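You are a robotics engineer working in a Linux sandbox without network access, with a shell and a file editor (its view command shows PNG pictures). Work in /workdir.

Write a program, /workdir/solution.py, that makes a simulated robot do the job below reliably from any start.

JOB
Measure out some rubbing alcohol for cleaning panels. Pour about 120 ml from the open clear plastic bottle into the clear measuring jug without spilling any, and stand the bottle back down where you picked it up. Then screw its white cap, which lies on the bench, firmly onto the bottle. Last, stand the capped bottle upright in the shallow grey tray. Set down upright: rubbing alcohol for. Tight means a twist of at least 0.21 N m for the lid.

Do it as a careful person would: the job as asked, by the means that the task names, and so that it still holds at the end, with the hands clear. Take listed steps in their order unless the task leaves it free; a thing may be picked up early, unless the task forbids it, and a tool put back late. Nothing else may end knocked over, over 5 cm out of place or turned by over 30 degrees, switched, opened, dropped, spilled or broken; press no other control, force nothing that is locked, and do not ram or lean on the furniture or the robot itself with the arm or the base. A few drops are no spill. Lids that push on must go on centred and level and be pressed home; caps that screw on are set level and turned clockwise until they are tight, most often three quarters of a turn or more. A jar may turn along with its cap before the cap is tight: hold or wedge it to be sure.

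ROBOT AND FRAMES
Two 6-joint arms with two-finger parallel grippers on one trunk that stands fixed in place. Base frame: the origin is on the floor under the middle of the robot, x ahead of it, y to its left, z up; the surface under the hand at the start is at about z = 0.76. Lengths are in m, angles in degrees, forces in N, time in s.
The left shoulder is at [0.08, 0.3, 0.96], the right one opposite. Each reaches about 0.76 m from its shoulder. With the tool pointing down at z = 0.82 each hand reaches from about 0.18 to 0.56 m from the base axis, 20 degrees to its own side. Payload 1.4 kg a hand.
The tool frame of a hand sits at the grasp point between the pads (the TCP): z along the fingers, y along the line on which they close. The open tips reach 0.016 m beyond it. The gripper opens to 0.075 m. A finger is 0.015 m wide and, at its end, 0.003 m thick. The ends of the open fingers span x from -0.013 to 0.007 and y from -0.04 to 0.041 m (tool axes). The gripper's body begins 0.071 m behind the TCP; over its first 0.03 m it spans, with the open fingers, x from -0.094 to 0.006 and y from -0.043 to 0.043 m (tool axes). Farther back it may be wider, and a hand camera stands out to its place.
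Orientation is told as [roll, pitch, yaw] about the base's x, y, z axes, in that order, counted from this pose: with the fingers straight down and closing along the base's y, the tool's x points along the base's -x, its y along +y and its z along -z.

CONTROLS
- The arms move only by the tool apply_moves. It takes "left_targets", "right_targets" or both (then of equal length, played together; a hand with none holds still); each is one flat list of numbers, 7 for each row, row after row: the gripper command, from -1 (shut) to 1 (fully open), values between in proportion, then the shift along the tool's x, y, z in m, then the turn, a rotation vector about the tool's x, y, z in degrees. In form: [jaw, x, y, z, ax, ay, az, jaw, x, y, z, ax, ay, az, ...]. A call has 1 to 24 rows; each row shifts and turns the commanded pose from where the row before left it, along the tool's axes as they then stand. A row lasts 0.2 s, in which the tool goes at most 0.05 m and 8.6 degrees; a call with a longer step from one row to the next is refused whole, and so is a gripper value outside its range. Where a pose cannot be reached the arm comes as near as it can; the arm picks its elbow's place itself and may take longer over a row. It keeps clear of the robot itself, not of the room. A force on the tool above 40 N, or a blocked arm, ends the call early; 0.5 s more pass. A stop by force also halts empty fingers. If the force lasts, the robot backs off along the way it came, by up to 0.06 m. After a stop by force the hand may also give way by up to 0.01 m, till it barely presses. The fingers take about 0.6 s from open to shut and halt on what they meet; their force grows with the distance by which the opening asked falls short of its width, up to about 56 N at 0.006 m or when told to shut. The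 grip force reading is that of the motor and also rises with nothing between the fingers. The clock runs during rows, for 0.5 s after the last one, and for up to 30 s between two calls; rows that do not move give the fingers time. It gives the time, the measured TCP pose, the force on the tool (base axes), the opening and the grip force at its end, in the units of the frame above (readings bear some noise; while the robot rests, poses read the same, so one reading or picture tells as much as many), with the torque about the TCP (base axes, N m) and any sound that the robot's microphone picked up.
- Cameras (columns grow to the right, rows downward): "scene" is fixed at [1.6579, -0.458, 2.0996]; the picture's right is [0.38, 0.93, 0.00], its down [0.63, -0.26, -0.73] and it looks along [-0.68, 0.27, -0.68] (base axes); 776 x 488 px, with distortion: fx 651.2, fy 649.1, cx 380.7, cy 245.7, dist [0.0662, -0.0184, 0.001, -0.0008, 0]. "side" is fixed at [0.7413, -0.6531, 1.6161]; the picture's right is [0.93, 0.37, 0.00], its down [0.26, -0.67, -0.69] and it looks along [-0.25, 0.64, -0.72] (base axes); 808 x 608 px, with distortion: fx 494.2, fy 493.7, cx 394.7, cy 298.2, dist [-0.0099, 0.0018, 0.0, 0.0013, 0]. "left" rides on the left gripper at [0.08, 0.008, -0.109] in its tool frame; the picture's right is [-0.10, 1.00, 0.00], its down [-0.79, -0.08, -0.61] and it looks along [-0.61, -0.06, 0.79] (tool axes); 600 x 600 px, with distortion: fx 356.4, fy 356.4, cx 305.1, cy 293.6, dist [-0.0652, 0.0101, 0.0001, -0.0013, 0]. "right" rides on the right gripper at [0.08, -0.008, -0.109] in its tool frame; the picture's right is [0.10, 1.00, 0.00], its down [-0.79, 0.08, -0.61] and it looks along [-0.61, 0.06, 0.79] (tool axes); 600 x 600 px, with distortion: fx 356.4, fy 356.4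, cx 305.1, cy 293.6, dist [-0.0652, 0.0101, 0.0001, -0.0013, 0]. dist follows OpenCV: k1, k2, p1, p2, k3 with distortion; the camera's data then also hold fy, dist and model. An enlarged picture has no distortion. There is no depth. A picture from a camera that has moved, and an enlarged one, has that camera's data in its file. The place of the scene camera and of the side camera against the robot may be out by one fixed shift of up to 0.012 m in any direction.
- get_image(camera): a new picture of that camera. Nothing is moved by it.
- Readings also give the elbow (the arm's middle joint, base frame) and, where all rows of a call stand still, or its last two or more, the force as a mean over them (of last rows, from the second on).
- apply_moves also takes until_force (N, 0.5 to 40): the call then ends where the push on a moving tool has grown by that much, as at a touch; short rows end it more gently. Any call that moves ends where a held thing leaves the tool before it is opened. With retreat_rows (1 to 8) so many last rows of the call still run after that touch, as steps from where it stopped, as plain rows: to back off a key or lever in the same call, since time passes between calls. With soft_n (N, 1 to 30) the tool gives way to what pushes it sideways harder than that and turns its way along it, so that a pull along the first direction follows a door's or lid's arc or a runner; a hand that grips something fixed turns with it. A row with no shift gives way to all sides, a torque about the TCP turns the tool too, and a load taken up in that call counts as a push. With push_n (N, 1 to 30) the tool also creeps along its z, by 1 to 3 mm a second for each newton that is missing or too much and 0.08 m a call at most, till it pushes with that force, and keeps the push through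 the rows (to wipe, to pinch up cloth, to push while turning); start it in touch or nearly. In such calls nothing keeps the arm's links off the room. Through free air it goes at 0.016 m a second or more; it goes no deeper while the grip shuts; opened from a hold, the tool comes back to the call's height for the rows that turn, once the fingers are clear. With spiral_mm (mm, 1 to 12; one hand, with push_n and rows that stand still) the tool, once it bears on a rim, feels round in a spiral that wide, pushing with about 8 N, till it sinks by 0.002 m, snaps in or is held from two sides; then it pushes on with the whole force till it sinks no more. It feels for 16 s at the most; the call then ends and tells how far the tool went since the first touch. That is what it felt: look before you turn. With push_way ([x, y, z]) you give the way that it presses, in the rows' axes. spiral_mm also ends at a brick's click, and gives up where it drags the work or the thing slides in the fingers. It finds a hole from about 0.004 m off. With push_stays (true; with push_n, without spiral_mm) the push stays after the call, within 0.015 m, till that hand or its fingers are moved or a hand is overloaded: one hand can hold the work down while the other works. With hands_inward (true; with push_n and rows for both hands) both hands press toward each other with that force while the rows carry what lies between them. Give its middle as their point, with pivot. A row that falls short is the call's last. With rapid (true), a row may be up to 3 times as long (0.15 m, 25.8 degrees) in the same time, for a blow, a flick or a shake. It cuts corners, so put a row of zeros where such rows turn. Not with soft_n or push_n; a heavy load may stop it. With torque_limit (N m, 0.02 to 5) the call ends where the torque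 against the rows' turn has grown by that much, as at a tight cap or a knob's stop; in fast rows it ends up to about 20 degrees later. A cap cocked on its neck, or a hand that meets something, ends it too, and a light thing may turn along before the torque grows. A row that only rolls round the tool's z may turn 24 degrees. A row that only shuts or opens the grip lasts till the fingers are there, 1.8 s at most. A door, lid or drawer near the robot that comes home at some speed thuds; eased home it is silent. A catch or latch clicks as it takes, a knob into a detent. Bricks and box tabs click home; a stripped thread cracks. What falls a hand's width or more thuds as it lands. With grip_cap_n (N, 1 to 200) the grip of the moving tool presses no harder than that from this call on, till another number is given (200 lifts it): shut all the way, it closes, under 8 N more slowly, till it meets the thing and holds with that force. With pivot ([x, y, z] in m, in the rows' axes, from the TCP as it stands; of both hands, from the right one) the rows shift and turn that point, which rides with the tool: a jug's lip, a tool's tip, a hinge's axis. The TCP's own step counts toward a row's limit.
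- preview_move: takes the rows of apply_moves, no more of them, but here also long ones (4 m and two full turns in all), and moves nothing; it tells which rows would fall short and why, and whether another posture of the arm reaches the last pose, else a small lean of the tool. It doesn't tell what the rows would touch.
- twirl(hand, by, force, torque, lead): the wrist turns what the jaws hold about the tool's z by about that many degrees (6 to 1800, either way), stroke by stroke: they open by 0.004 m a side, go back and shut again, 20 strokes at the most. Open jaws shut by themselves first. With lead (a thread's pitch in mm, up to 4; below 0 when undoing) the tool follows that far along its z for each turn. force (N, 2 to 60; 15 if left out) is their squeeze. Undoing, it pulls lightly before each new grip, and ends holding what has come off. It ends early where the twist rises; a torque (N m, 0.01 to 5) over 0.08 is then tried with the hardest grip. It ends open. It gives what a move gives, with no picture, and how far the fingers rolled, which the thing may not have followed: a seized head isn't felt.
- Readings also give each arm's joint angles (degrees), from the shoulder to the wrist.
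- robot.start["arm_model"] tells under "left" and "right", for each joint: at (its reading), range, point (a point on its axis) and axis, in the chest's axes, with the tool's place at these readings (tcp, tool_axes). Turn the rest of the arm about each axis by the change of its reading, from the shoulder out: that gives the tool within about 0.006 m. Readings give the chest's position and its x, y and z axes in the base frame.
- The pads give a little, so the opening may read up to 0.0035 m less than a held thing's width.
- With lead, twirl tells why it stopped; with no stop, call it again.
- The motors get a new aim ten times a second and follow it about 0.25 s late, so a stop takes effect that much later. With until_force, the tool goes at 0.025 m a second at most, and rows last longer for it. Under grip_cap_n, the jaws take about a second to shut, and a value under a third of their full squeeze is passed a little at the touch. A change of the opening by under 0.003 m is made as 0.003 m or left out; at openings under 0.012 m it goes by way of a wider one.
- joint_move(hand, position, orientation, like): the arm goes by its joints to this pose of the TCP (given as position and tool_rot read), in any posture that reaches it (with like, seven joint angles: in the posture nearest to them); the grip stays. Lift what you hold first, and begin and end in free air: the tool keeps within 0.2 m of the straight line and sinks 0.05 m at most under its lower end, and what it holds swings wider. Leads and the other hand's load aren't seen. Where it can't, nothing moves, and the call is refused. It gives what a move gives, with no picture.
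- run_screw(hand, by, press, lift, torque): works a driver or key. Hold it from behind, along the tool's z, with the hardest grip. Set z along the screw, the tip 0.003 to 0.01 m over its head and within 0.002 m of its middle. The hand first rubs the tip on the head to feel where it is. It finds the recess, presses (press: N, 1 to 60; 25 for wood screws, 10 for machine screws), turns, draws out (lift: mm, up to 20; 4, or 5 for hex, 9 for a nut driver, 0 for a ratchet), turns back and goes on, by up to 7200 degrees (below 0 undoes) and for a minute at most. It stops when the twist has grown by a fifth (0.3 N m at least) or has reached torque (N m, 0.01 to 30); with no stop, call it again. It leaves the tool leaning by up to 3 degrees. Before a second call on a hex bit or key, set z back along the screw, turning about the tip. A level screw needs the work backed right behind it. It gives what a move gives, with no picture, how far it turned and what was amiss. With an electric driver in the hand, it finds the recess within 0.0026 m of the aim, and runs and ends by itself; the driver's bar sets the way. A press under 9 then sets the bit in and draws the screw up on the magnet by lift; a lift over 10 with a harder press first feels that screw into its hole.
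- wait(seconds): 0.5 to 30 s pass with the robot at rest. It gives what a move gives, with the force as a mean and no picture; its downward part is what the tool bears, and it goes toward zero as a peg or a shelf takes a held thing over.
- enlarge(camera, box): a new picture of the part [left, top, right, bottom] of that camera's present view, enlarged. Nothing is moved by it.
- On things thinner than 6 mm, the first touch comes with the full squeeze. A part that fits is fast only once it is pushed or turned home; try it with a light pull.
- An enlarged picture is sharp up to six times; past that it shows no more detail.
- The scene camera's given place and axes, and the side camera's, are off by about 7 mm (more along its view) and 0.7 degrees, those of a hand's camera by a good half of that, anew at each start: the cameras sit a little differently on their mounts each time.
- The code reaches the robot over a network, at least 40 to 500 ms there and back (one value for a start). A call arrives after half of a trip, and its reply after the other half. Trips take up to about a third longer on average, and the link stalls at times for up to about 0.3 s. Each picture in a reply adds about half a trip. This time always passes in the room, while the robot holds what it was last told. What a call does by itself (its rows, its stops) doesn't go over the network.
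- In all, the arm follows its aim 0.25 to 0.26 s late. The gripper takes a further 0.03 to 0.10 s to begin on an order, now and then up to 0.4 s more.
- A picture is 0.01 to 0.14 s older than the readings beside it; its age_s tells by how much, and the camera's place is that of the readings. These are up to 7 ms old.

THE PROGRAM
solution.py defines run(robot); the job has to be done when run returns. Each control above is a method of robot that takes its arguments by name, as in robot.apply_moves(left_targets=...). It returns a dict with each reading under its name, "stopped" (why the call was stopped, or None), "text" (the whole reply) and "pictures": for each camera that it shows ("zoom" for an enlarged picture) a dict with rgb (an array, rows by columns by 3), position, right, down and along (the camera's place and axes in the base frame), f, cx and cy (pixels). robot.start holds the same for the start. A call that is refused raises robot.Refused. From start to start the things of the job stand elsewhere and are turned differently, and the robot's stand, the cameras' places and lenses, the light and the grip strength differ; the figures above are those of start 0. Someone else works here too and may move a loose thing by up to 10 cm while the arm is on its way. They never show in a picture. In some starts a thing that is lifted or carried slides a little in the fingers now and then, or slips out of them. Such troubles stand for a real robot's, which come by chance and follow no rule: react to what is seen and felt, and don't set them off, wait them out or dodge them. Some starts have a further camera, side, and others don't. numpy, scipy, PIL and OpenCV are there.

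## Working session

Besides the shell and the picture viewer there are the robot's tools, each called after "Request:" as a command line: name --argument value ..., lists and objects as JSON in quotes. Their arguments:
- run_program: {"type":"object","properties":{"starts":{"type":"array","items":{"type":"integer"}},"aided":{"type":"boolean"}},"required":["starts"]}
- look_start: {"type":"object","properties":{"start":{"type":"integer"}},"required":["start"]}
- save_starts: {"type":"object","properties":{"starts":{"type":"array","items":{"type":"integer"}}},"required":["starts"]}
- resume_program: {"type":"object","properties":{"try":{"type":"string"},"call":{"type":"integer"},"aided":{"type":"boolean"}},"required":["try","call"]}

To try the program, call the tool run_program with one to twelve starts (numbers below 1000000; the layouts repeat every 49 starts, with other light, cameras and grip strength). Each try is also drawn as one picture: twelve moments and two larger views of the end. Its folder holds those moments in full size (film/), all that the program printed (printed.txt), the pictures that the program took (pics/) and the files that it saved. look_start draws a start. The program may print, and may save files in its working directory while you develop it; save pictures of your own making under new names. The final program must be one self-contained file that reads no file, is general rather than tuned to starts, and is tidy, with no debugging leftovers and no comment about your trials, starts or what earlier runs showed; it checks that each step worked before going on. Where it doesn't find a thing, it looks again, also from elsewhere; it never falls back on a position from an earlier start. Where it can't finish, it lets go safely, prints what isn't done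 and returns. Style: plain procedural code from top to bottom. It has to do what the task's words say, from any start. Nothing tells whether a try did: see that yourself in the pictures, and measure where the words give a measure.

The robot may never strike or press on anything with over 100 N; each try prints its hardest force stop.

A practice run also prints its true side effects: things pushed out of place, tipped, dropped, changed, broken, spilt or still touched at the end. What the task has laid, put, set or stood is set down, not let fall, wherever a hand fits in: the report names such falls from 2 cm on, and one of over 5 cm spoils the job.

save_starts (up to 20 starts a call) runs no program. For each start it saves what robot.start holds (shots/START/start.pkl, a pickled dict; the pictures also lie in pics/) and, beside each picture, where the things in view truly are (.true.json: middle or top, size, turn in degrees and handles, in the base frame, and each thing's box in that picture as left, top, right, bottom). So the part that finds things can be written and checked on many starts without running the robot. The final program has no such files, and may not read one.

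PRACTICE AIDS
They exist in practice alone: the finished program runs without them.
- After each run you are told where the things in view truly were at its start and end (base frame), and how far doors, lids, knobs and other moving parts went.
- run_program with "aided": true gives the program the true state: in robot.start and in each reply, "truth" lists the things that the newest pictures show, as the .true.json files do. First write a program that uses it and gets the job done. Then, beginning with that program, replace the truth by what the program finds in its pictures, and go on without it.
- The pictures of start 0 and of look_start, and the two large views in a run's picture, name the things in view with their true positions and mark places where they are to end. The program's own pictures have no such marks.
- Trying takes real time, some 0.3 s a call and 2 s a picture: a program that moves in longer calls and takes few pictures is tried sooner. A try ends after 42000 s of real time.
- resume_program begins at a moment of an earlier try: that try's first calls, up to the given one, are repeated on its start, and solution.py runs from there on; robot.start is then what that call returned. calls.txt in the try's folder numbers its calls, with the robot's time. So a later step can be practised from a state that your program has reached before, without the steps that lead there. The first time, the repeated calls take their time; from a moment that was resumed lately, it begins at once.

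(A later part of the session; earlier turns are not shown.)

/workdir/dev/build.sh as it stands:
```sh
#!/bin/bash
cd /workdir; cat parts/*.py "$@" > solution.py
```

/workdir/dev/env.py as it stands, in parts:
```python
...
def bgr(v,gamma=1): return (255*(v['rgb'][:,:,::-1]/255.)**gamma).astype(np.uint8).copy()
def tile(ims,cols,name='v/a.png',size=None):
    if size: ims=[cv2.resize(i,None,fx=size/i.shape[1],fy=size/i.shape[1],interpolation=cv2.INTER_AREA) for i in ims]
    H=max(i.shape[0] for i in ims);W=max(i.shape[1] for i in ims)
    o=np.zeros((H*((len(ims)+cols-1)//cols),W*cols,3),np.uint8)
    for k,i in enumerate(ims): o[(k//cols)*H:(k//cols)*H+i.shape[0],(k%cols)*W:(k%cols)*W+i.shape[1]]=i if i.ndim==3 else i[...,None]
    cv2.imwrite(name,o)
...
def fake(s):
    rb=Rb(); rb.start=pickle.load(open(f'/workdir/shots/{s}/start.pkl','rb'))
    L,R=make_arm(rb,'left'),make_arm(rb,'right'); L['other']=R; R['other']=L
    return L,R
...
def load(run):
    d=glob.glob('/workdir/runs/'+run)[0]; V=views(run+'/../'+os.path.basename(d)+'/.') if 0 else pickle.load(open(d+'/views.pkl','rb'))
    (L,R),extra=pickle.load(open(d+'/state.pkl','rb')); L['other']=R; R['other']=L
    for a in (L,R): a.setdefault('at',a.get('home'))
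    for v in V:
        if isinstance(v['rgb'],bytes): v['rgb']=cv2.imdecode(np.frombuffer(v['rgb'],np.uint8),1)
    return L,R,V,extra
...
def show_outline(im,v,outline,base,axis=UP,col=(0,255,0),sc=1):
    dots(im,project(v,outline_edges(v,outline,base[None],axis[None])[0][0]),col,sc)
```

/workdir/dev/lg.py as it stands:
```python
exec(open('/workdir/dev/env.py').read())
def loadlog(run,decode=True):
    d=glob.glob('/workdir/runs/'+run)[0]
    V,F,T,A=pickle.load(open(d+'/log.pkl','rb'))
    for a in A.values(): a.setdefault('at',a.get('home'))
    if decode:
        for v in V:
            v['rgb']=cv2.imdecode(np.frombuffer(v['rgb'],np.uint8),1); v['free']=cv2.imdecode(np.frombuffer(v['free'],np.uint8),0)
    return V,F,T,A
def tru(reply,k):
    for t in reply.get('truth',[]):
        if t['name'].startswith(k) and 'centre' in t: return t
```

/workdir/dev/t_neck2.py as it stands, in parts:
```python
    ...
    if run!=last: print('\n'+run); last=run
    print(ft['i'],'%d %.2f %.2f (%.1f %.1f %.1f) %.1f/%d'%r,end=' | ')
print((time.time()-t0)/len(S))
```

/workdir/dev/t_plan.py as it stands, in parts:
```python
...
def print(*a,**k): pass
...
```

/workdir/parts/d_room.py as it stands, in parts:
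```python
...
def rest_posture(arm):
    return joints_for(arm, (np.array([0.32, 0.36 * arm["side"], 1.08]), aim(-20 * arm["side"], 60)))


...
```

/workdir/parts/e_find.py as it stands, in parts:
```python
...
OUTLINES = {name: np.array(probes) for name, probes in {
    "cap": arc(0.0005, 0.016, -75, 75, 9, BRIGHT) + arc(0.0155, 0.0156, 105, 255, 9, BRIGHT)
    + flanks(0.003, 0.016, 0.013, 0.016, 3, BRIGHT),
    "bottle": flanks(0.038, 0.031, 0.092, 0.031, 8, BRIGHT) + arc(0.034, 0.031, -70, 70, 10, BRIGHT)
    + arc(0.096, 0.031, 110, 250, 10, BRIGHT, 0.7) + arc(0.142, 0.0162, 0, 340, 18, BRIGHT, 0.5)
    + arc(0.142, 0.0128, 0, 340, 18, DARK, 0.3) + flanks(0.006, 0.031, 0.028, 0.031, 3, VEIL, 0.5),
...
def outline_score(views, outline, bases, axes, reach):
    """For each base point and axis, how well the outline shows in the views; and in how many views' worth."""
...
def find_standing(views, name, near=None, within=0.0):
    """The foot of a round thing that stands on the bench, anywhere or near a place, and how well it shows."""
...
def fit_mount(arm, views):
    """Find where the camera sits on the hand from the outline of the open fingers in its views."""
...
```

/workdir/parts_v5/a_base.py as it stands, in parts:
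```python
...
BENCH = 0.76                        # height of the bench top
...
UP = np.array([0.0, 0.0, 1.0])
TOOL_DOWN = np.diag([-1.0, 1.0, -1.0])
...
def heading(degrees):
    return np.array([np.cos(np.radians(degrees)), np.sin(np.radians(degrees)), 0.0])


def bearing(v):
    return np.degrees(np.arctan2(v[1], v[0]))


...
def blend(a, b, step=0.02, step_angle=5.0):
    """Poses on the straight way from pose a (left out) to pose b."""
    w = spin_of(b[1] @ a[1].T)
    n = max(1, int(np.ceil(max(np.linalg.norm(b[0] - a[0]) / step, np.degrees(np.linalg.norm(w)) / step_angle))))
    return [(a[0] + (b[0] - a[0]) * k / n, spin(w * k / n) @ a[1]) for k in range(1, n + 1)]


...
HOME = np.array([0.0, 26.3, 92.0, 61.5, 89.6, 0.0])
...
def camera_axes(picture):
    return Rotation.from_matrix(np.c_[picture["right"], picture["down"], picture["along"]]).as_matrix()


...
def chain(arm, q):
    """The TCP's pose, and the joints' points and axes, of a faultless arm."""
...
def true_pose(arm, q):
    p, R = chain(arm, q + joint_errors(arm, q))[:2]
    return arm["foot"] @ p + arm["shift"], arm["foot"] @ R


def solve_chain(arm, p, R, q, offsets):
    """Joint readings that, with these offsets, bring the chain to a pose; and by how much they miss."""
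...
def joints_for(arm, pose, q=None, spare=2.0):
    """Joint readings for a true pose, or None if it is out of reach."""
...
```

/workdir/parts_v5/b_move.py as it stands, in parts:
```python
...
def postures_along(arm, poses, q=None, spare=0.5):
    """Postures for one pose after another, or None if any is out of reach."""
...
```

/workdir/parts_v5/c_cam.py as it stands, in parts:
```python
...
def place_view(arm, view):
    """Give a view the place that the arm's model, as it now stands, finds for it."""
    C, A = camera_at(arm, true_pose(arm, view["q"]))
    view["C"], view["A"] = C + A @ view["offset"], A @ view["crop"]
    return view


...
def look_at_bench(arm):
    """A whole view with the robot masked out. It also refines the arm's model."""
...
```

View /workdir/runs/042_start322/film.png

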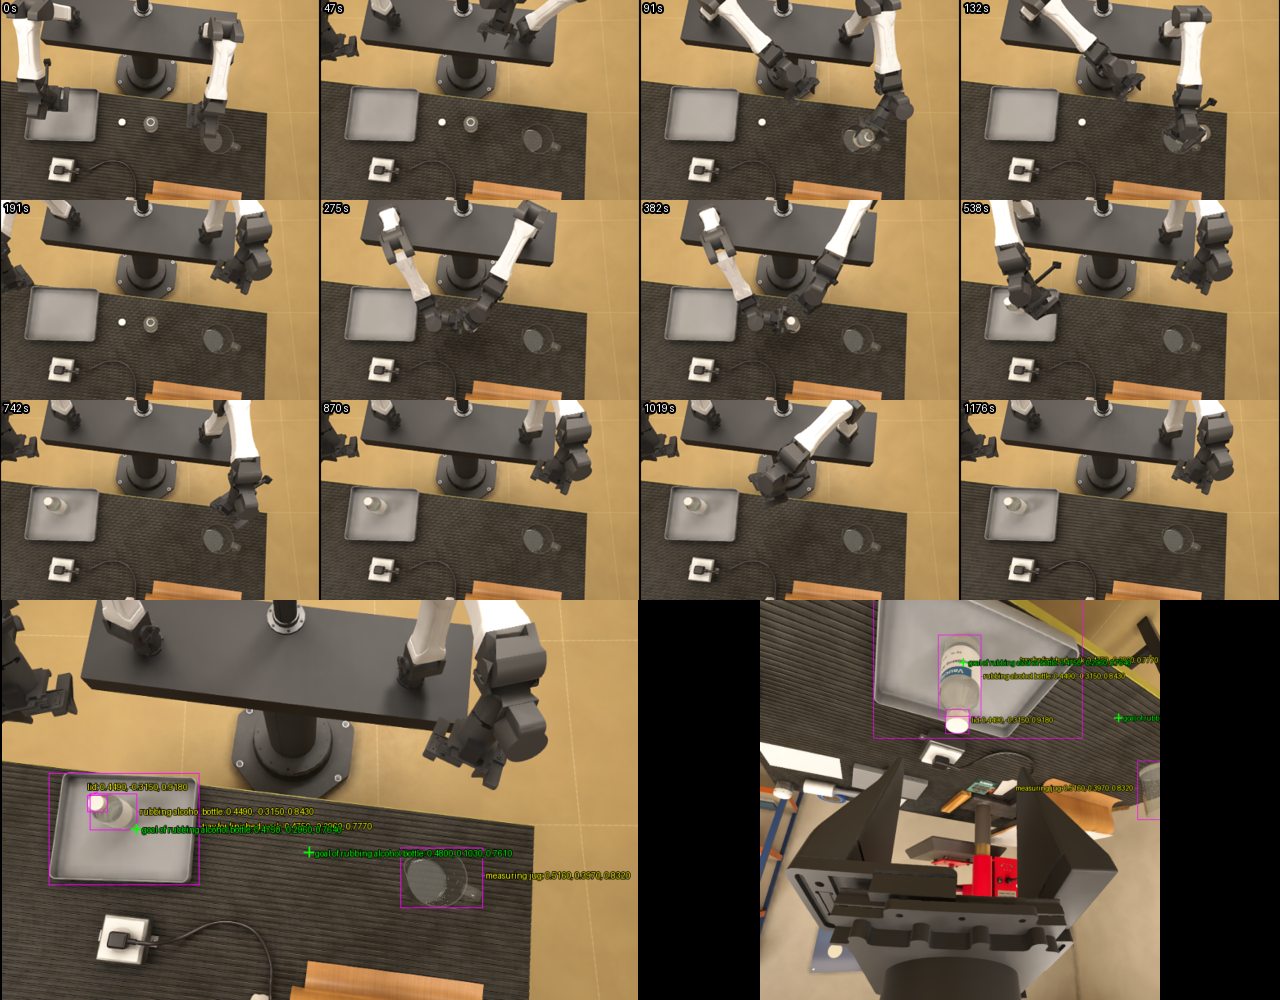

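```bash
cd /workdir && awk 'NR>=205 && NR<=256' runs/042_start322/calls.txt | paste - - - - | cut -c1-200; head -5 runs/042_start322/calls.txt; cat dev/x_log.py; cat dev/x_res.py; cat dev/trace.py; cat dev/sum.py
```

```text
205 382.1 s apply_moves	206 384.9 s apply_moves	207 386.7 s apply_moves	208 388.9 s apply_moves
209 389.3 s get_image	210 394.4 s apply_moves	211 399.1 s apply_moves	212 399.4 s get_image
213 401.6 s apply_moves	214 405.2 s apply_moves	215 406.4 s apply_moves	216 407.6 s apply_moves
217 407.9 s get_image	218 409.7 s apply_moves	219 410.9 s apply_moves	220 413.2 s apply_moves
221 414.2 s apply_moves	222 415.2 s apply_moves	223 416.2 s apply_moves	224 416.5 s get_image
225 418.0 s apply_moves	226 420.4 s apply_moves	227 422.0 s apply_moves	228 424.3 s apply_moves
229 424.6 s get_image	230 431.9 s apply_moves	231 434.5 s apply_moves	232 435.5 s apply_moves
233 436.5 s apply_moves	234 439.8 s apply_moves	235 440.1 s get_image	236 443.7 s apply_moves
237 444.0 s get_image	238 446.1 s apply_moves	239 447.1 s apply_moves	240 448.3 s apply_moves
241 449.7 s apply_moves	242 450.7 s apply_moves	243 451.9 s apply_moves	244 453.6 s apply_moves
245 455.9 s apply_moves	246 456.9 s joint_move	247 459.0 s apply_moves	248 460.0 s apply_moves
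249 461.6 s apply_moves	250 464.3 s apply_moves	251 466.5 s apply_moves	252 470.1 s apply_moves
253 470.3 s get_image	254 472.6 s apply_moves	255 473.6 s apply_moves	256 475.1 s apply_moves
1 1.9 s apply_moves
2 4.1 s apply_moves
3 5.3 s apply_moves
4 5.6 s get_image
5 8.9 s apply_moves


# ---- dev logging
import pickle, sys, time
cv2.setNumThreads(1)
np.set_printoptions(precision=4,suppress=True,linewidth=220)
_print=print; LOGF=open('log.txt','w')
def print(*a):
    _print(*a,file=LOGF,flush=True)
    if str(a[0]).startswith(('While','Not ','The ','About','  MOVED','  SHORT')): _print(*a)
VIEWS=[]; FITS=[]; ARMS={}; TRACE=[]; T0=time.time()
def tr(arm):
    return {t['name'][:3]:t for t in arm['reply'].get('truth',[]) if 'centre' in t and t['name'][:4] in ('rubb','lid','meas','tray')}
def brief(arm):
    T=tr(arm); return ' '.join('%s%s/%s/%d'%(k[0].upper(),np.array(T[k]['centre']),T[k]['tilt'],T[k]['yaw']) for k in ('rub','lid') if k in T)
def stack(n=5):
    f=sys._getframe(2); o=[]
    while f and len(o)<n:
        nm=f.f_code.co_name
        if nm in('run','_run','carry_out'): break
        if not nm.startswith('<') and nm not in('look_closely','wrapped','jug_view'): o.append(nm)
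        f=f.f_back
    return o
_look=look
def look(arm,box=None):
    v=_look(arm,box); ARMS[arm['hand']]=arm
    v['tag']='<'.join(stack(4)); v['truth']=tr(arm); v['pose']=pose_now(arm); v['i']=len(VIEWS); v['held']=arm['held'] and dict(arm['held']); VIEWS.append(v)
    for o in VIEWS[:-15]: o.pop('shades',0)
    return v
_fit=fit_outline
def fit_outline(view,name,foot,axis,spans,reaches):
    r=_fit(view,name,foot,axis,spans,reaches)
    FITS.append(dict(i=view['i'],name=name,foot=foot,axis=axis,spans=spans,reaches=reaches,out=r))
    print('  fit',view['i'],name,view['tag'],ARMS[view['hand']]['reply']['t'],'d',((r[0]-foot)*1000).round(1),'lean %.1f'%angle_between(r[1],axis),'sc %.2f'%r[2]); return r
_find=find
def find(views,name,near=None):
    r=_find(views,name,near); T=tr(ARMS[views[-1]['hand']]); k={'bottle':'rub','cap':'lid','jug':'mea','tray':'tra'}[name]
    e=''
    if r and k in T:
        c=np.array(T[k]['centre'])-(.014*heading(T[k]['yaw']) if k=='mea' else 0); e='err %s'%((r['foot']-c)[:2]*1000).round()
    print('  find',name,len(views),r and r['foot'],e,'moved %.0f'%(1000*np.linalg.norm(r['foot']-near['foot'])) if r and near else ''); return r
_take=take_reply; LAST={}
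def take_reply(arm,reply):
    arm['reply']=reply; T=tr(arm); ARMS[arm['hand']]=arm
    TRACE.append((reply['t'],arm['hand'],stack(4),{k:v for k,v in reply.items() if k not in('pictures','text')},arm['sent'].copy(),{a['hand']:(pose_now({**a,'reply':reply}),a['held'] and a['held']['name']) for a in (arm,arm['other'])}))
    if reply['stopped']: print('  STOP',reply['t'],stack(4),reply['stopped'])
    if 'short' in reply['text']: print('  SHORT',reply['t'],stack(4),[l for l in reply['text'].split(chr(10)) if 'short' in l][0][:200])
    for k in reply:
        if 'sound' in k or 'hear' in k: print('  SOUND',reply['t'],reply[k])
    holding={a['held']['name'][:3].replace('bot','rub').replace('cap','lid'):a for a in (arm,arm['other']) if a['held'] and 'foot' in a['held']}
    for k,t in T.items():
        c=np.array(t['centre'])
        if k in holding:
            p,R=pose_now({**holding[k],'reply':reply}); c=R.T@(c-p); key=k+holding[k]['hand']
            for o in [o for o in LAST if o.startswith(k) and o!=key]: del LAST[o]
            if key in LAST and np.linalg.norm(c-LAST[key])>.004: print('  SLID',reply['t'],k,((c-LAST[key])*1000).round(),stack(4))
            LAST[key]=c
        else:
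            for o in [o for o in LAST if o.startswith(k) and o!=k]: del LAST[o]
            if k in LAST and np.linalg.norm(c-LAST[k])>.004 and not (k=='lid' and c[2]>.85): print('  MOVED',reply['t'],k,((c-LAST[k])*1000).round(),t['tilt'],stack(5))
            LAST[k]=c
    return _take(arm,reply)
def logged(name,show=lambda a,r:''):
    f=globals()[name]
    def wrapped(*a,**k):
        r=f(*a,**k); arm=a[0] if isinstance(a[0],dict) else a[0][0]; h=arm['hand']; rp=arm['reply']
        print(name,h[0],'t',rp['t'],'(%d)'%(time.time()-T0),show(a,r),brief(arm),'gap',gap(arm),rp[h+'_finger_force']); return r
    globals()[name]=wrapped
for n in ('take_hold','pick_up','set_down','back_out','tighten','pour','regroup','stand_easy','stand_in_tray'): logged(n)
logged('seat_cap'); logged('look_round'); logged('is_seated',lambda a,r:str(r))
logged('unload',lambda a,r:'foot %s'%held_place(a[0])[0])
logged('plan_capping',lambda a,r:'%s first %s %s az %s'%(r[0]['hand'],*r[1:]))
logged('bring_over',lambda a,r:'%s az %.0f'%r)
logged('set_jaw',lambda a,r:'%.3f p %s'%(a[1],pose_now(a[0])[0]))
logged('swivel',lambda a,r:'%.0f az %.0f stop %s tq %s %s'%(a[1],hand_azimuth(a[0]),r,a[0]['reply'][a[0]['hand']+'_torque'][2],a[0]['reply'][a[0]['other']['hand']+'_torque'][2]))
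logged('line_up',lambda a,r:'off %s'%((held_place(a[0])[0]-held_place(a[0]['other'])[0])*1000).round(1))
logged('tilt_bottle',lambda a,r:'%.1f -> %.1f'%(a[3],angle_between(held_place(a[0])[1],UP)))
_laj=look_at_jug
def look_at_jug(w,g):
    r=_laj(w,g); print('  jug',VIEWS[-1]['i'],'%.0f'%r); VIEWS[-1]['gauge']=g['seen']; return r
_run=run
def run(robot):
    try: _run(robot)
    except Exception as e:
        import traceback; traceback.print_exc(file=LOGF); LOGF.flush(); _print('CRASH',repr(e),[f.name for f in traceback.extract_tb(e.__traceback__)])
    finally:
        for v in VIEWS:
            v.pop('shades',0); v['rgb']=cv2.imencode('.jpg',v['rgb'],[1,97])[1].tobytes(); v['free']=cv2.imencode('.png',v['free'])[1].tobytes()
        pickle.dump((VIEWS,FITS,TRACE,{h:{k:v for k,v in a.items() if k not in('robot','other','reply')} for h,a in ARMS.items()}),open('log.pkl','wb'))


# ---- dev: rebuild the state of an earlier run
def rebuild(robot,folder,t):
    V,F,T,A=pickle.load(open('/workdir/runs/%s/log.pkl'%folder,'rb'))
    arms=[{**A[h],'robot':robot,'reply':robot.start,'held':None} for h in('left','right')]
    arms[0]['other'],arms[1]['other']=arms[1],arms[0]
    for a in arms:
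        a['sent']=[x[4] for x in T if x[1]==a['hand'] and x[0]<=t+.05][-1]; ARMS[a['hand']]=a
    return arms
def true_hold(arm,name,k,width,below):
    t=tr(arm)[k]; f=np.array(t['centre'])-below*UP
    arm['held']={'name':name,'width':width,'free_lead':np.zeros(6),'stood':f,'lifted':False}; note_held(arm,f,UP); arm['jaw']=-1.0
# trace.py run from to
exec(open('/workdir/dev/lg.py').read())
import re
V,F,T,A=loadlog(sys.argv[1],False)
for t,h,st,r,sent,poses in T:
    if float(sys.argv[2])<=t<=float(sys.argv[3]):
        p,R=poses[h][0]; b=tru(r,'rub'); l=tru(r,'lid')
        print(re.sub(r' +',' ',' '.join(map(str,(t,h[0],'<'.join(s for s in st if s not in('command','play')),p.round(3),'az %.0f pitch %.0f'%(bearing(R[:,2]),np.degrees(np.arcsin(-R[2,2]))),r[h+'_finger_gap'],r[h+'_finger_force'],b and (b['centre'],b['tilt'],b['yaw']),l and len(sys.argv)>4 and (l['centre'],l['tilt']))))))
# sum.py glob : one line per run with stand-back error, strokes, slides, lowest scores
exec(open('/workdir/dev/lg.py').read())
import re
for d in sorted(glob.glob('/workdir/runs/'+sys.argv[1])):
    L=open(d+'/log.txt').read().split('\n')
    R=lambda l:np.array([float(x) for x in re.search(r'R\[([^\]]*)\]',l).group(1).split()])
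    th=[l for l in L if l.startswith('take_hold')][0]; sd=[l for l in L if l.startswith('set_down')][0]
    lows={}
    for l in L:
        m=re.match(r'  fit \d+ (near \w+|neck) .* sc (\S+)',l)
        if m: lows[m.group(1)]=min(lows.get(m.group(1),9),float(m.group(2)))
    st=''.join('!' if 'stop True' in l else '.' for l in L if l.startswith('swivel') and ' -45 az' in l)
    errs=[np.hypot(*[float(x) for x in m.group(1).split()]) for l in L for m in [re.search(r'err \[([^\]]*)\]',l)] if m]
    print(d[-12:],'back %.0f mm'%(1000*np.linalg.norm(R(th)-R(sd))),st,'seat tries',sum(l.startswith('line_up') for l in L)//2,'lows',*['%s %.2f'%(k[-3:],v) for k,v in lows.items()],'find err<=%.0f'%max(errs),'none',sum('None' in l for l in L if l.startswith('  find')),
          '|',' '.join(re.sub(r' +',' ',l.split("['")[0]) for l in L if l.startswith(('  SLID','  MOVED','  SOUND','  STOP')) and 'torque' not in l and not re.search('swivel|tighten|dip',l))[:200])
```

```bash
cd /workdir && python3 - <<'EOF'
from PIL import Image, ImageDraw
ns=['254_right','261_right','266_right','273_left','275_right','292_right','308_right','310_right','312_right']
sheet=Image.new('RGB',(3*500,3*500))
for i,n in enumerate(ns):
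    im=Image.open(f'runs/042_start322/pics/{n}.png').convert('RGB').resize((500,500))
    ImageDraw.Draw(im).text((4,4),str(n),fill=(255,255,0))
    sheet.paste(im,(500*(i%3),500*(i//3)))
sheet.save('/tmp/s322.png')
EOF
```

```text
(no output)
```

View /tmp/s322.png

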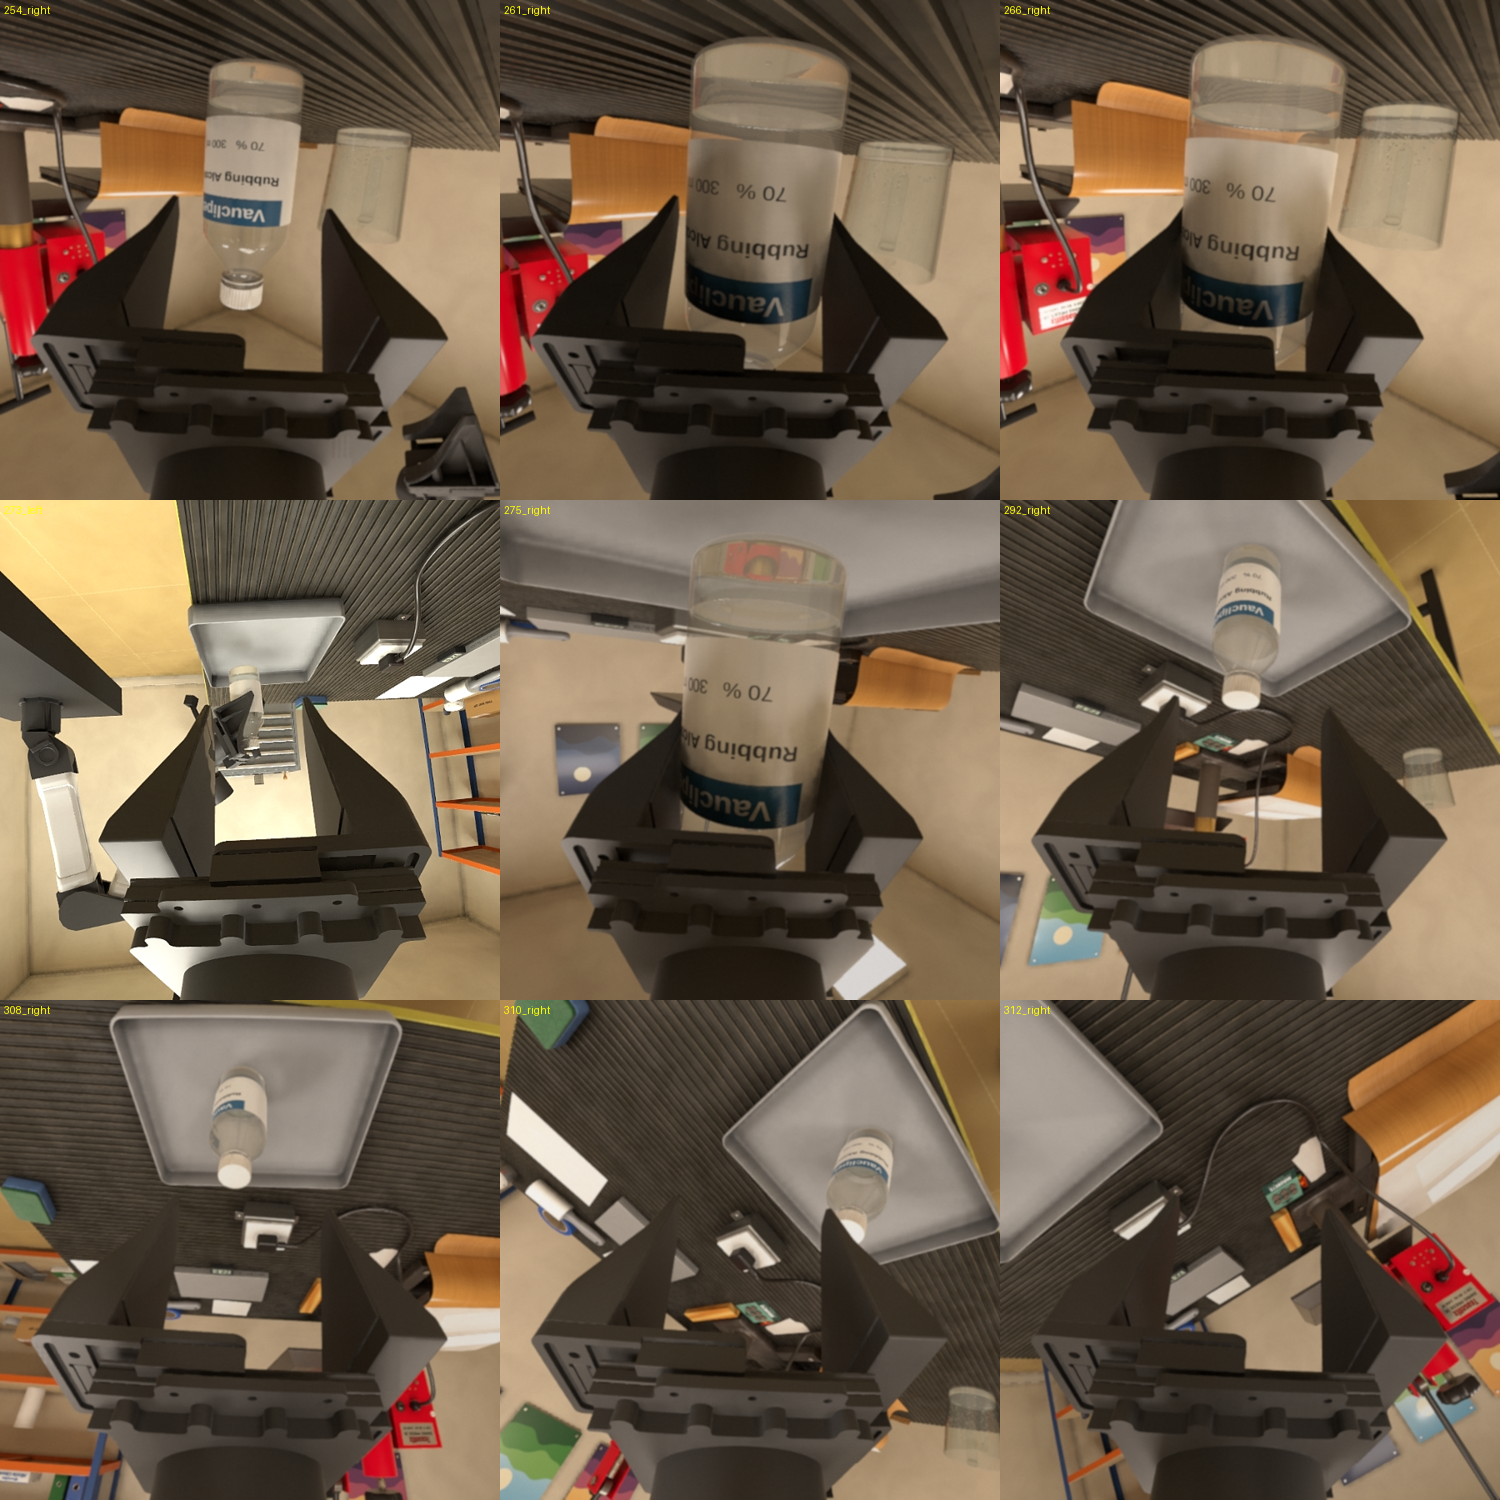

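```bash
cd /workdir && cp -r parts parts_v6 && cp solution.py solution_v6.py && cat > solution.py <<'EOF'
def run(robot):
    print(robot.start["text"][:2500])
    print({k: v for k, v in robot.start.items() if k not in ("pictures", "text", "arm_model", "truth")})
EOF
```

```text
(no output)
```

Request:
resume_program --try "042_start322" --call 245 --aided true

```text
start 322: the program ran to its end; ended at 456 s after 0 calls; force stops 0; side effects: none; picture: runs/043_start322/film.png
truly, at the start (base frame, m): rubbing alcohol bottle middle [0.48, 0.103, 0.839], turned 10.0 degrees; measuring jug middle [0.516, 0.397, 0.832], turned 74.0 degrees; tray for finished work top [0.475, -0.296, 0.764], turned 95.0 degrees; tray for finished work middle [0.475, -0.296, 0.777], turned 95.0 degrees; lid middle [0.48, -0.03, 0.768], turned -90.0 degrees; press plug middle [0.715, -0.25, 0.814], turned -180.0 degrees
truly, at the end (base frame, m): rubbing alcohol bottle middle [0.449, -0.315, 0.843], turned -26.0 degrees; measuring jug middle [0.516, 0.397, 0.832], turned 74.0 degrees; tray for finished work top [0.475, -0.296, 0.764], turned 95.0 degrees; lid middle [0.449, -0.315, 0.918], turned -27.0 degrees; tray for finished work middle [0.475, -0.296, 0.777], turned 95.0 degrees; press plug middle [0.715, -0.25, 0.814], turned -180.0 degrees
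truly, parts that move: tongs arm turns from -6 (shut) to 0 (open) degrees: 0 at the start, 0 to 0 on the way, 0 at the end
t: 455.9
left_position: [0.3287, 0.3573, 1.0744]
left_tool_rot: [0.0, -27.4, -22.7]
left_wrist_force: [1.2, -1.0, -1.9]
left_torque: [0.03, -0.03, -0.05]
left_finger_gap: 0.0456
left_finger_force: 0.0
left_joint angles: [-17.0, -8.4, 0.0, 91.3, 75.3, 72.9, -36.4]
left_elbow: [0.0419, 0.2951, 1.2209]
right_position: [0.387, -0.3409, 0.8609]
right_tool_rot: [19.1, -65.1, 8.4]
right_wrist_force: [4.0, 0.3, -2.5]
right_torque: [-0.02, 0.0, -0.09]
right_finger_gap: 0.0745
right_finger_force: 0.0
right_joint angles: [-28.0, 4.9, 0.0, 155.2, -31.5, 39.5, -23.0]
right_elbow: [0.098, -0.32, 1.2231]
right joints allow a turn about the tool's z of: [150.0, -90.0]
chest position: [0.0, -0.0001, 0.9599]
chest axes: [[1.0, 0.0, 0.0], [0.0, 1.0, 0.0], [0.0, 0.0, 1.0]]
{'stopped': None, 't': 455.9, 'left_position': [0.3287, 0.3573, 1.0744], 'left_tool_rot': [0.0, -27.4, -22.7], 'left_wrist_force': [1.2, -1.0, -1.9], 'left_torque': [0.03, -0.03, -0.05], 'left_finger_gap': 0.0456, 'left_finger_force': 0.0, 'left_joint angles': [-17.0, -8.4, 0.0, 91.3, 75.3, 72.9, -36.4], 'left_elbow': [0.0419, 0.2951, 1.2209], 'right_position': [0.387, -0.3409, 0.8609], 'right_tool_rot': [19.1, -65.1, 8.4], 'right_wrist_force': [4.0, 0.3, -2.5], 'right_torque': [-0.02, 0.0, -0.09], 'right_finger_gap': 0.0745, 'right_finger_force': 0.0, 'right_joint angles': [-28.0, 4.9, 0.0, 155.2, -31.5, 39.5, -23.0], 'right_elbow': [0.098, -0.32, 1.2231], "right joints allow a turn about the tool's z of": [150.0, -90.0], 'chest position': [0.0, -0.0001, 0.9599], 'chest axes': [[1.0, 0.0, 0.0], [0.0, 1.0, 0.0], [0.0, 0.0, 1.0]]}
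```

```bash
cd /workdir && dev/build.sh && md5sum solution.py solution_v6.py && cat dev/env.py dev/lg.py && ls shots | tr '\n' ' ' && cat runs/042_start322/pics/275_right.json | head -c 900; ls runs/043_start322 runs/043_start322/pics
```

```text
56fc0141b2f187096ef68e5eaa09b393  solution.py
56fc0141b2f187096ef68e5eaa09b393  solution_v6.py
import sys,glob,pickle,json,time,os
for f in sorted(glob.glob('/workdir/parts/*.py')): exec(compile(open(f).read(),f,'exec'))
np.set_printoptions(precision=4,suppress=True,linewidth=200)
def views(run):
    V=pickle.load(open(glob.glob('/workdir/runs/'+run+'*')[0]+'/views.pkl','rb'))
    for v in V:
        if isinstance(v['rgb'],bytes): v['rgb']=cv2.imdecode(np.frombuffer(v['rgb'],np.uint8),1)
    return V
def draw(im,uv,col,sc=1):
    if np.abs(uv).max()<4000: cv2.polylines(im,[np.round(((uv+.5)*sc-.5)*16).astype(np.int32)],False,col,1,cv2.LINE_AA,4)
def dots(im,uv,col,sc=1,r=1):
    for u in np.reshape(uv,(-1,2)):
        if np.abs(u).max()<4000: cv2.circle(im,tuple(np.round(((u+.5)*sc-.5)*16).astype(int)),r*16,col,-1,cv2.LINE_AA,4)
def circ(c,r,n=64):
    t=np.linspace(0,2*np.pi,n)
    return np.c_[c[0]+r*np.cos(t),c[1]+r*np.sin(t),np.full(n,c[2])]
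def bgr(v,gamma=1): return (255*(v['rgb'][:,:,::-1]/255.)**gamma).astype(np.uint8).copy()
def tile(ims,cols,name='v/a.png',size=None):
    if size: ims=[cv2.resize(i,None,fx=size/i.shape[1],fy=size/i.shape[1],interpolation=cv2.INTER_AREA) for i in ims]
    H=max(i.shape[0] for i in ims);W=max(i.shape[1] for i in ims)
    o=np.zeros((H*((len(ims)+cols-1)//cols),W*cols,3),np.uint8)
    for k,i in enumerate(ims): o[(k//cols)*H:(k//cols)*H+i.shape[0],(k%cols)*W:(k%cols)*W+i.shape[1]]=i if i.ndim==3 else i[...,None]
    cv2.imwrite(name,o)
class Rb: pass
def fake(s):
    rb=Rb(); rb.start=pickle.load(open(f'/workdir/shots/{s}/start.pkl','rb'))
    L,R=make_arm(rb,'left'),make_arm(rb,'right'); L['other']=R; R['other']=L
    return L,R
def true_things(s):
    return {t['name'][:4].strip():t for t in json.load(open(f'/workdir/shots/{s%49}/pics/000_scene.true.json'))['things'] if 'centre' in t and 'size' in t}
def load(run):
    d=glob.glob('/workdir/runs/'+run)[0]; V=views(run+'/../'+os.path.basename(d)+'/.') if 0 else pickle.load(open(d+'/views.pkl','rb'))
    (L,R),extra=pickle.load(open(d+'/state.pkl','rb')); L['other']=R; R['other']=L
    for a in (L,R): a.setdefault('at',a.get('home'))
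    for v in V:
        if isinstance(v['rgb'],bytes): v['rgb']=cv2.imdecode(np.frombuffer(v['rgb'],np.uint8),1)
    return L,R,V,extra
def feet(T):
    f=lambda n:np.r_[T[n]['centre'][:2],BENCH]
    return {'bottle':f('rubb'),'cap':f('lid'),'jug':f('meas')-.014*heading(T['meas']['yaw']),'tray':f('tray')}
S13=[1,4,10,11,19,22,31,35,40,46,56,57]
def show_outline(im,v,outline,base,axis=UP,col=(0,255,0),sc=1):
    dots(im,project(v,outline_edges(v,outline,base[None],axis[None])[0][0]),col,sc)
exec(open('/workdir/dev/env.py').read())
def loadlog(run,decode=True):
    d=glob.glob('/workdir/runs/'+run)[0]
    V,F,T,A=pickle.load(open(d+'/log.pkl','rb'))
    for a in A.values(): a.setdefault('at',a.get('home'))
    if decode:
        for v in V:
            v['rgb']=cv2.imdecode(np.frombuffer(v['rgb'],np.uint8),1); v['free']=cv2.imdecode(np.frombuffer(v['free'],np.uint8),0)
    return V,F,T,A
def tru(reply,k):
    for t in reply.get('truth',[]):
        if t['name'].startswith(k) and 'centre' in t: return t
0 1 10 105 11 117 12 13 14 15 16 17 18 19 2 20 21 22 23 24 25 26 27 28 29 3 30 31 32 33 34 35 36 37 38 39 4 40 41 42 43 44 45 46 47 48 49 5 50 51 52 53 54 55 56 57 58 59 6 7 8 9 {"position": [0.3314, -0.3816, 0.8464], "right": [-0.4798, 0.8774, 0.0002], "down": [-0.2014, -0.1105, 0.9733], "along": [0.8539, 0.4669, 0.2298], "f": 356.4, "cx": 305.1, "cy": 293.6, "fy": 356.4, "dist": [-0.0652, 0.0101, 0.0001, -0.0013, 0], "model": "radial", "age_s": 0.035}runs/043_start322:
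calls.txt
film
film.png
printed.txt
solution.pyls: cannot access 'runs/043_start322/pics': No such file or directory
```

Request:
save_starts --starts '[322,323,326]'

```text
shots/322: start.pkl, pics/000_scene.true.json, pics/000_right.true.json, pics/000_left.true.json, pics/000_side.true.json
shots/323: start.pkl, pics/000_scene.true.json, pics/000_right.true.json, pics/000_left.true.json, pics/000_side.true.json
shots/326: start.pkl, pics/000_scene.true.json, pics/000_right.true.json, pics/000_left.true.json, pics/000_side.true.json
```

```bash
cd /workdir && cat > dev/t_b322.py <<'EOF'
exec(open('/workdir/dev/env.py').read())
L,R=fake(322)
print(R['range'])
j=json.load(open('runs/042_start322/pics/275_right.json'))
A=camera_axes(j); shift,axes=R['mount_read']; Rr=A@axes.T
qend=np.array([-28.0, 4.9, 155.2, -31.5, 39.5, -23.0])
q=solve_chain(R,np.array(j['position'])-Rr@shift,Rr,qend,0)
print('over tray',q,true_pose(R,q[0])[0]); q=q[0]
p,Rt=true_pose(R,q); print('az',bearing(Rt[:,2]))
q0=joints_for(R,(p-.04*UP,Rt),q); print('down',q0)
p,Rt=true_pose(R,q0); back=-heading(bearing(Rt[:,2]))
for a,b in ((0.075, 0.035), (0.06, 0.07), (0.03, 0.1), (0, 0.11), (0.04, 0.04)):
    w=postures_along(R, blend((p, Rt), (p + a * back + b * UP, Rt), 0.012), q0)
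    print(a,b,w and w[-1], p+a*back+b*UP)
print('end',true_pose(R,qend)[0], chain(R,qend)[0])
EOF
python3 dev/t_b322.py; grep -n -i "elbow" parts/*.py | head; grep -h "stand_easy\|SHORT" runs/03[4-9]*/log.txt runs/040*/log.txt | cut -c1-200 | head -20
```

```text
[[-148.  173.]
 [ -88.  118.]
 [   2.  175.]
 [ -88.   88.]
 [   2.  178.]
 [-118.  118.]]
over tray (array([-17.2444,   9.9563, 145.0025, -31.7817,  49.2069, -17.6576]), np.float64(6.161547101006711e-07)) [ 0.4473 -0.3157  0.8733]
az 28.67875355403838
down [-17.2992  19.9249 147.1254 -43.8452  49.1616 -17.6987]
0.075 0.035 [-30.4461   1.2121 153.4556 -22.8104  38.8197 -29.5349] [ 0.3815 -0.3517  0.8683]
0.06 0.07 [-27.3373  -4.9192 148.6272 -14.336   41.1496 -26.3161] [ 0.3947 -0.3445  0.9033]
0.03 0.1 [-21.8498  -5.8662 142.081  -10.5285  45.4535 -21.3123] [ 0.421  -0.3301  0.9333]
0 0.11 [-17.1493  -2.7034 137.3436 -11.511   49.2856 -17.5866] [ 0.4473 -0.3157  0.9433]
0.04 0.04 [-23.6919   4.5124 150.0262 -27.7023  43.9837 -22.9052] [ 0.4122 -0.3349  0.8733]
end [ 0.3873 -0.3385  0.8602] [ 0.387  -0.341   0.8609]
parts/a_base.py:17:ELBOW = (20, 155)                   # the elbow is neither stretched nor folded beyond this
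parts/a_base.py:183:    left = min(*(q - arm["range"][:, 0]), *(arm["range"][:, 1] - q), q[2] - ELBOW[0], ELBOW[1] - q[2])
stand_easy l t 432.7 (2447)  R[ 0.451 -0.11   0.84 ]/3/-67 L[ 0.451 -0.114  0.915]/3/41 gap 0.075 0.1
```

```bash
cd /workdir && cat > dev/replay.py <<'EOF'
exec(open('/workdir/dev/env.py').read())
from PIL import Image
import re
def set_q(arm,q):
    p,R=chain(arm,q)[:2]; h=arm['hand']; r=dict(arm['reply'])
    r[h+'_position']=list(p); r[h+'_tool_rot']=list(Rotation.from_matrix(R@TOOL_DOWN.T).as_euler('xyz',degrees=True))
    r[h+'_joint angles']=list(np.insert(q,2,0)); arm['reply']=arm['other']['reply']=r
def replay(run,start,numbers,mount=True):
    arms=dict(zip(('left','right'),fake(start))); out=[]
    files=[f for f in sorted(glob.glob(f'/workdir/runs/{run}/pics/*.png')) if re.search('left|right',f) and int(os.path.basename(f)[:3]) in numbers]
    for f in files:
        arm=arms['left' if 'left' in f else 'right']; pic=json.load(open(f[:-3]+'json')); pic['rgb']=np.array(Image.open(f).convert('RGB'))
        shift,axes=arm['mount_read']; R=camera_axes(pic)@axes.T
        set_q(arm['other'],rest_posture(arm['other']))
        set_q(arm,solve_chain(arm,np.array(pic['position'])-R@shift,R,HOME,0)[0])
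        arm['robot'].get_image=lambda camera:{'pictures':{camera:pic}}
        v=look_at_bench(arm); v['n']=os.path.basename(f)[:-4]; out.append(v)
        own=[v for v in out if v['hand']==arm['hand']]
        if len(own)==4 and mount: fit_mount(arm,own)
    for v in out: place_view(arms[v['hand']],v)
    return arms,out
EOF
ls runs/042_start323/pics/*.png | xargs -n1 basename | head -80 | tr '\n' ' '; echo; ls runs/042_start326/pics/*.png | xargs -n1 basename | head -80 | tr '\n' ' '
cat > dev/t_cap323.py <<'EOF'
exec(open('/workdir/dev/replay.py').read())
for s,cap in ((323,[.38,-.03]),(326,[.43,-.03])):
    arms,V=replay(f'042_start{s}',s,range(1,47))
    pickle.dump(V,open(f'/tmp/v{s}.pkl','wb'))
    c=np.r_[cap,BENCH]
    for k in (8,16): print(s,k,find_standing(V[:k],'cap'),find_standing(V[:k],'cap',c,.02))
    ims=[]
    for v in V:
        sc,seen=outline_score([v],OUTLINES['cap'],c[None],UP,.002)
        f,s1=find_standing([v],'cap',c,.012)
        print(v['n'],'%.2f %.2f'%(sc[0],seen[0]),((f-c)*1000).round(),'%.2f'%s1)
        im=bgr(v); im[v['free']==0]//=2; show_outline(im,v,OUTLINES['cap'],c); ims.append(im)
    tile(ims,4,f'/tmp/c{s}.png',440)
EOF
python3 dev/t_cap323.py
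```

```text
000_left.png 000_right.png 000_scene.png 000_side.png 004_left.png 007_left.png 009_left.png 012_left.png 015_right.png 018_right.png 020_right.png 023_right.png 027_left.png 029_left.png 032_left.png 034_left.png 038_right.png 040_right.png 043_right.png 045_right.png 054_left.png 056_left.png 059_left.png 061_left.png 065_right.png 067_right.png 070_right.png 072_right.png 076_left.png 079_left.png 081_left.png 084_left.png 087_right.png 090_right.png 092_right.png 094_right.png 103_left.png 105_left.png 108_left.png 110_left.png 114_right.png 116_right.png 118_right.png 121_right.png 125_left.png 127_left.png 129_left.png 132_left.png 135_right.png 137_right.png 140_right.png 142_right.png 146_left.png 149_left.png 152_left.png 157_left.png 159_right.png 166_right.png 167_left.png 170_left.png 171_zoom.png 173_zoom.png 175_zoom.png 177_zoom.png 179_zoom.png 181_zoom.png 183_zoom.png 185_zoom.png 187_zoom.png 189_zoom.png 191_zoom.png 194_zoom.png 196_zoom.png 198_zoom.png 200_zoom.png 202_zoom.png 204_zoom.png 206_zoom.png 208_zoom.png 210_zoom.png 
000_left.png 000_right.png 000_scene.png 000_side.png 004_left.png 007_left.png 010_left.png 012_left.png 016_right.png 018_right.png 021_right.png 023_right.png 028_left.png 030_left.png 033_left.png 035_left.png 039_right.png 041_right.png 044_right.png 047_right.png 056_left.png 058_left.png 061_left.png 063_left.png 067_right.png 069_right.png 072_right.png 074_right.png 078_left.png 080_left.png 083_left.png 086_left.png 089_right.png 092_right.png 094_right.png 096_right.png 105_left.png 107_left.png 110_left.png 112_left.png 116_right.png 118_right.png 120_right.png 123_right.png 127_left.png 129_left.png 131_left.png 134_left.png 137_right.png 139_right.png 142_right.png 144_right.png 147_left.png 150_left.png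 152_left.png 154_left.png 158_right.png 160_right.png 162_right.png 164_right.png 168_left.png 172_left.png 178_left.png 182_left.png 185_right.png 192_right.png 193_left.png 195_left.png 196_zoom.png 198_zoom.png 200_zoom.png 202_zoom.png 204_zoom.png 206_zoom.png 209_zoom.png 211_zoom.png 213_zoom.png 216_zoom.png 218_zoom.png 220_zoom.png 323 8 (array([ 0.3792, -0.0297,  0.76  ]), np.float64(0.3332262665333316)) (array([ 0.3794, -0.0294,  0.76  ]), np.float64(0.33045347826206556))
323 16 (array([ 0.3791, -0.0305,  0.76  ]), np.float64(0.33345222635846994)) (array([ 0.3796, -0.03  ,  0.76  ]), np.float64(0.3356483288734242))
004_left 0.00 0.00 [ -7. -13.   0.] 0.00
007_left 0.45 0.50 [1. 3. 0.] 0.53
009_left 0.00 0.00 [-11. -16.   0.] 0.00
012_left 0.56 1.00 [-1. -2.  0.] 0.64
015_right 0.04 0.38 [0. 9. 0.] 0.36
018_right -0.04 0.42 [-8.  1.  0.] 0.09
020_right 0.00 0.00 [-13. -11.   0.] 0.00
023_right 0.51 1.00 [1. 1. 0.] 0.52
027_left 0.00 0.00 [-10. -10.   0.] 0.00
029_left 0.00 0.00 [-12.  -9.   0.] 0.00
032_left 0.00 0.00 [-23. -10.   0.] 0.00
034_left 0.58 1.00 [ 1. -2.  0.] 0.61
038_right 0.00 0.00 [-10.  -7.   0.] 0.00
040_right 0.00 0.00 [ -6. -17.   0.] 0.00
043_right 0.00 0.00 [-13.  -8.   0.] 0.00
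045_right 0.36 1.00 [-2.  1.  0.] 0.38
326 8 (array([ 0.4336, -0.029 ,  0.76  ]), np.float64(0.34923423218297883)) (array([ 0.4336, -0.0292,  0.76  ]), np.float64(0.34978874318920716))
326 16 (array([ 0.4334, -0.0293,  0.76  ]), np.float64(0.36721550543848336)) (array([ 0.4335, -0.0293,  0.76  ]), np.float64(0.36713993850739207))
004_left 0.00 0.00 [4. 4. 0.] 0.38
007_left 0.32 1.00 [4. 3. 0.] 0.60
010_left 0.00 0.00 [-11. -12.   0.] 0.00
012_left 0.53 1.00 [2. 0. 0.] 0.62
016_right 0.17 1.00 [ 2. -2.  0.] 0.33
018_right -0.09 1.00 [-13. -25.   0.] 0.24
021_right 0.00 0.00 [-20. -16.   0.] 0.00
023_right 0.28 1.00 [4. 2. 0.] 0.45
028_left 0.00 0.00 [-22.  -9.   0.] 0.00
030_left 0.30 0.29 [3. 0. 0.] 0.48
033_left 0.39 0.29 [ 3. -2.  0.] 0.54
035_left 0.44 1.00 [3. 2. 0.] 0.58
039_right 0.00 0.00 [-13.  -8.   0.] 0.00
041_right 0.00 0.00 [31. 15.  0.] 0.23
044_right 0.00 0.00 [-15. -15.   0.] 0.00xargs: basename: terminated by signal 13
xargs: basename: terminated by signal 13
```

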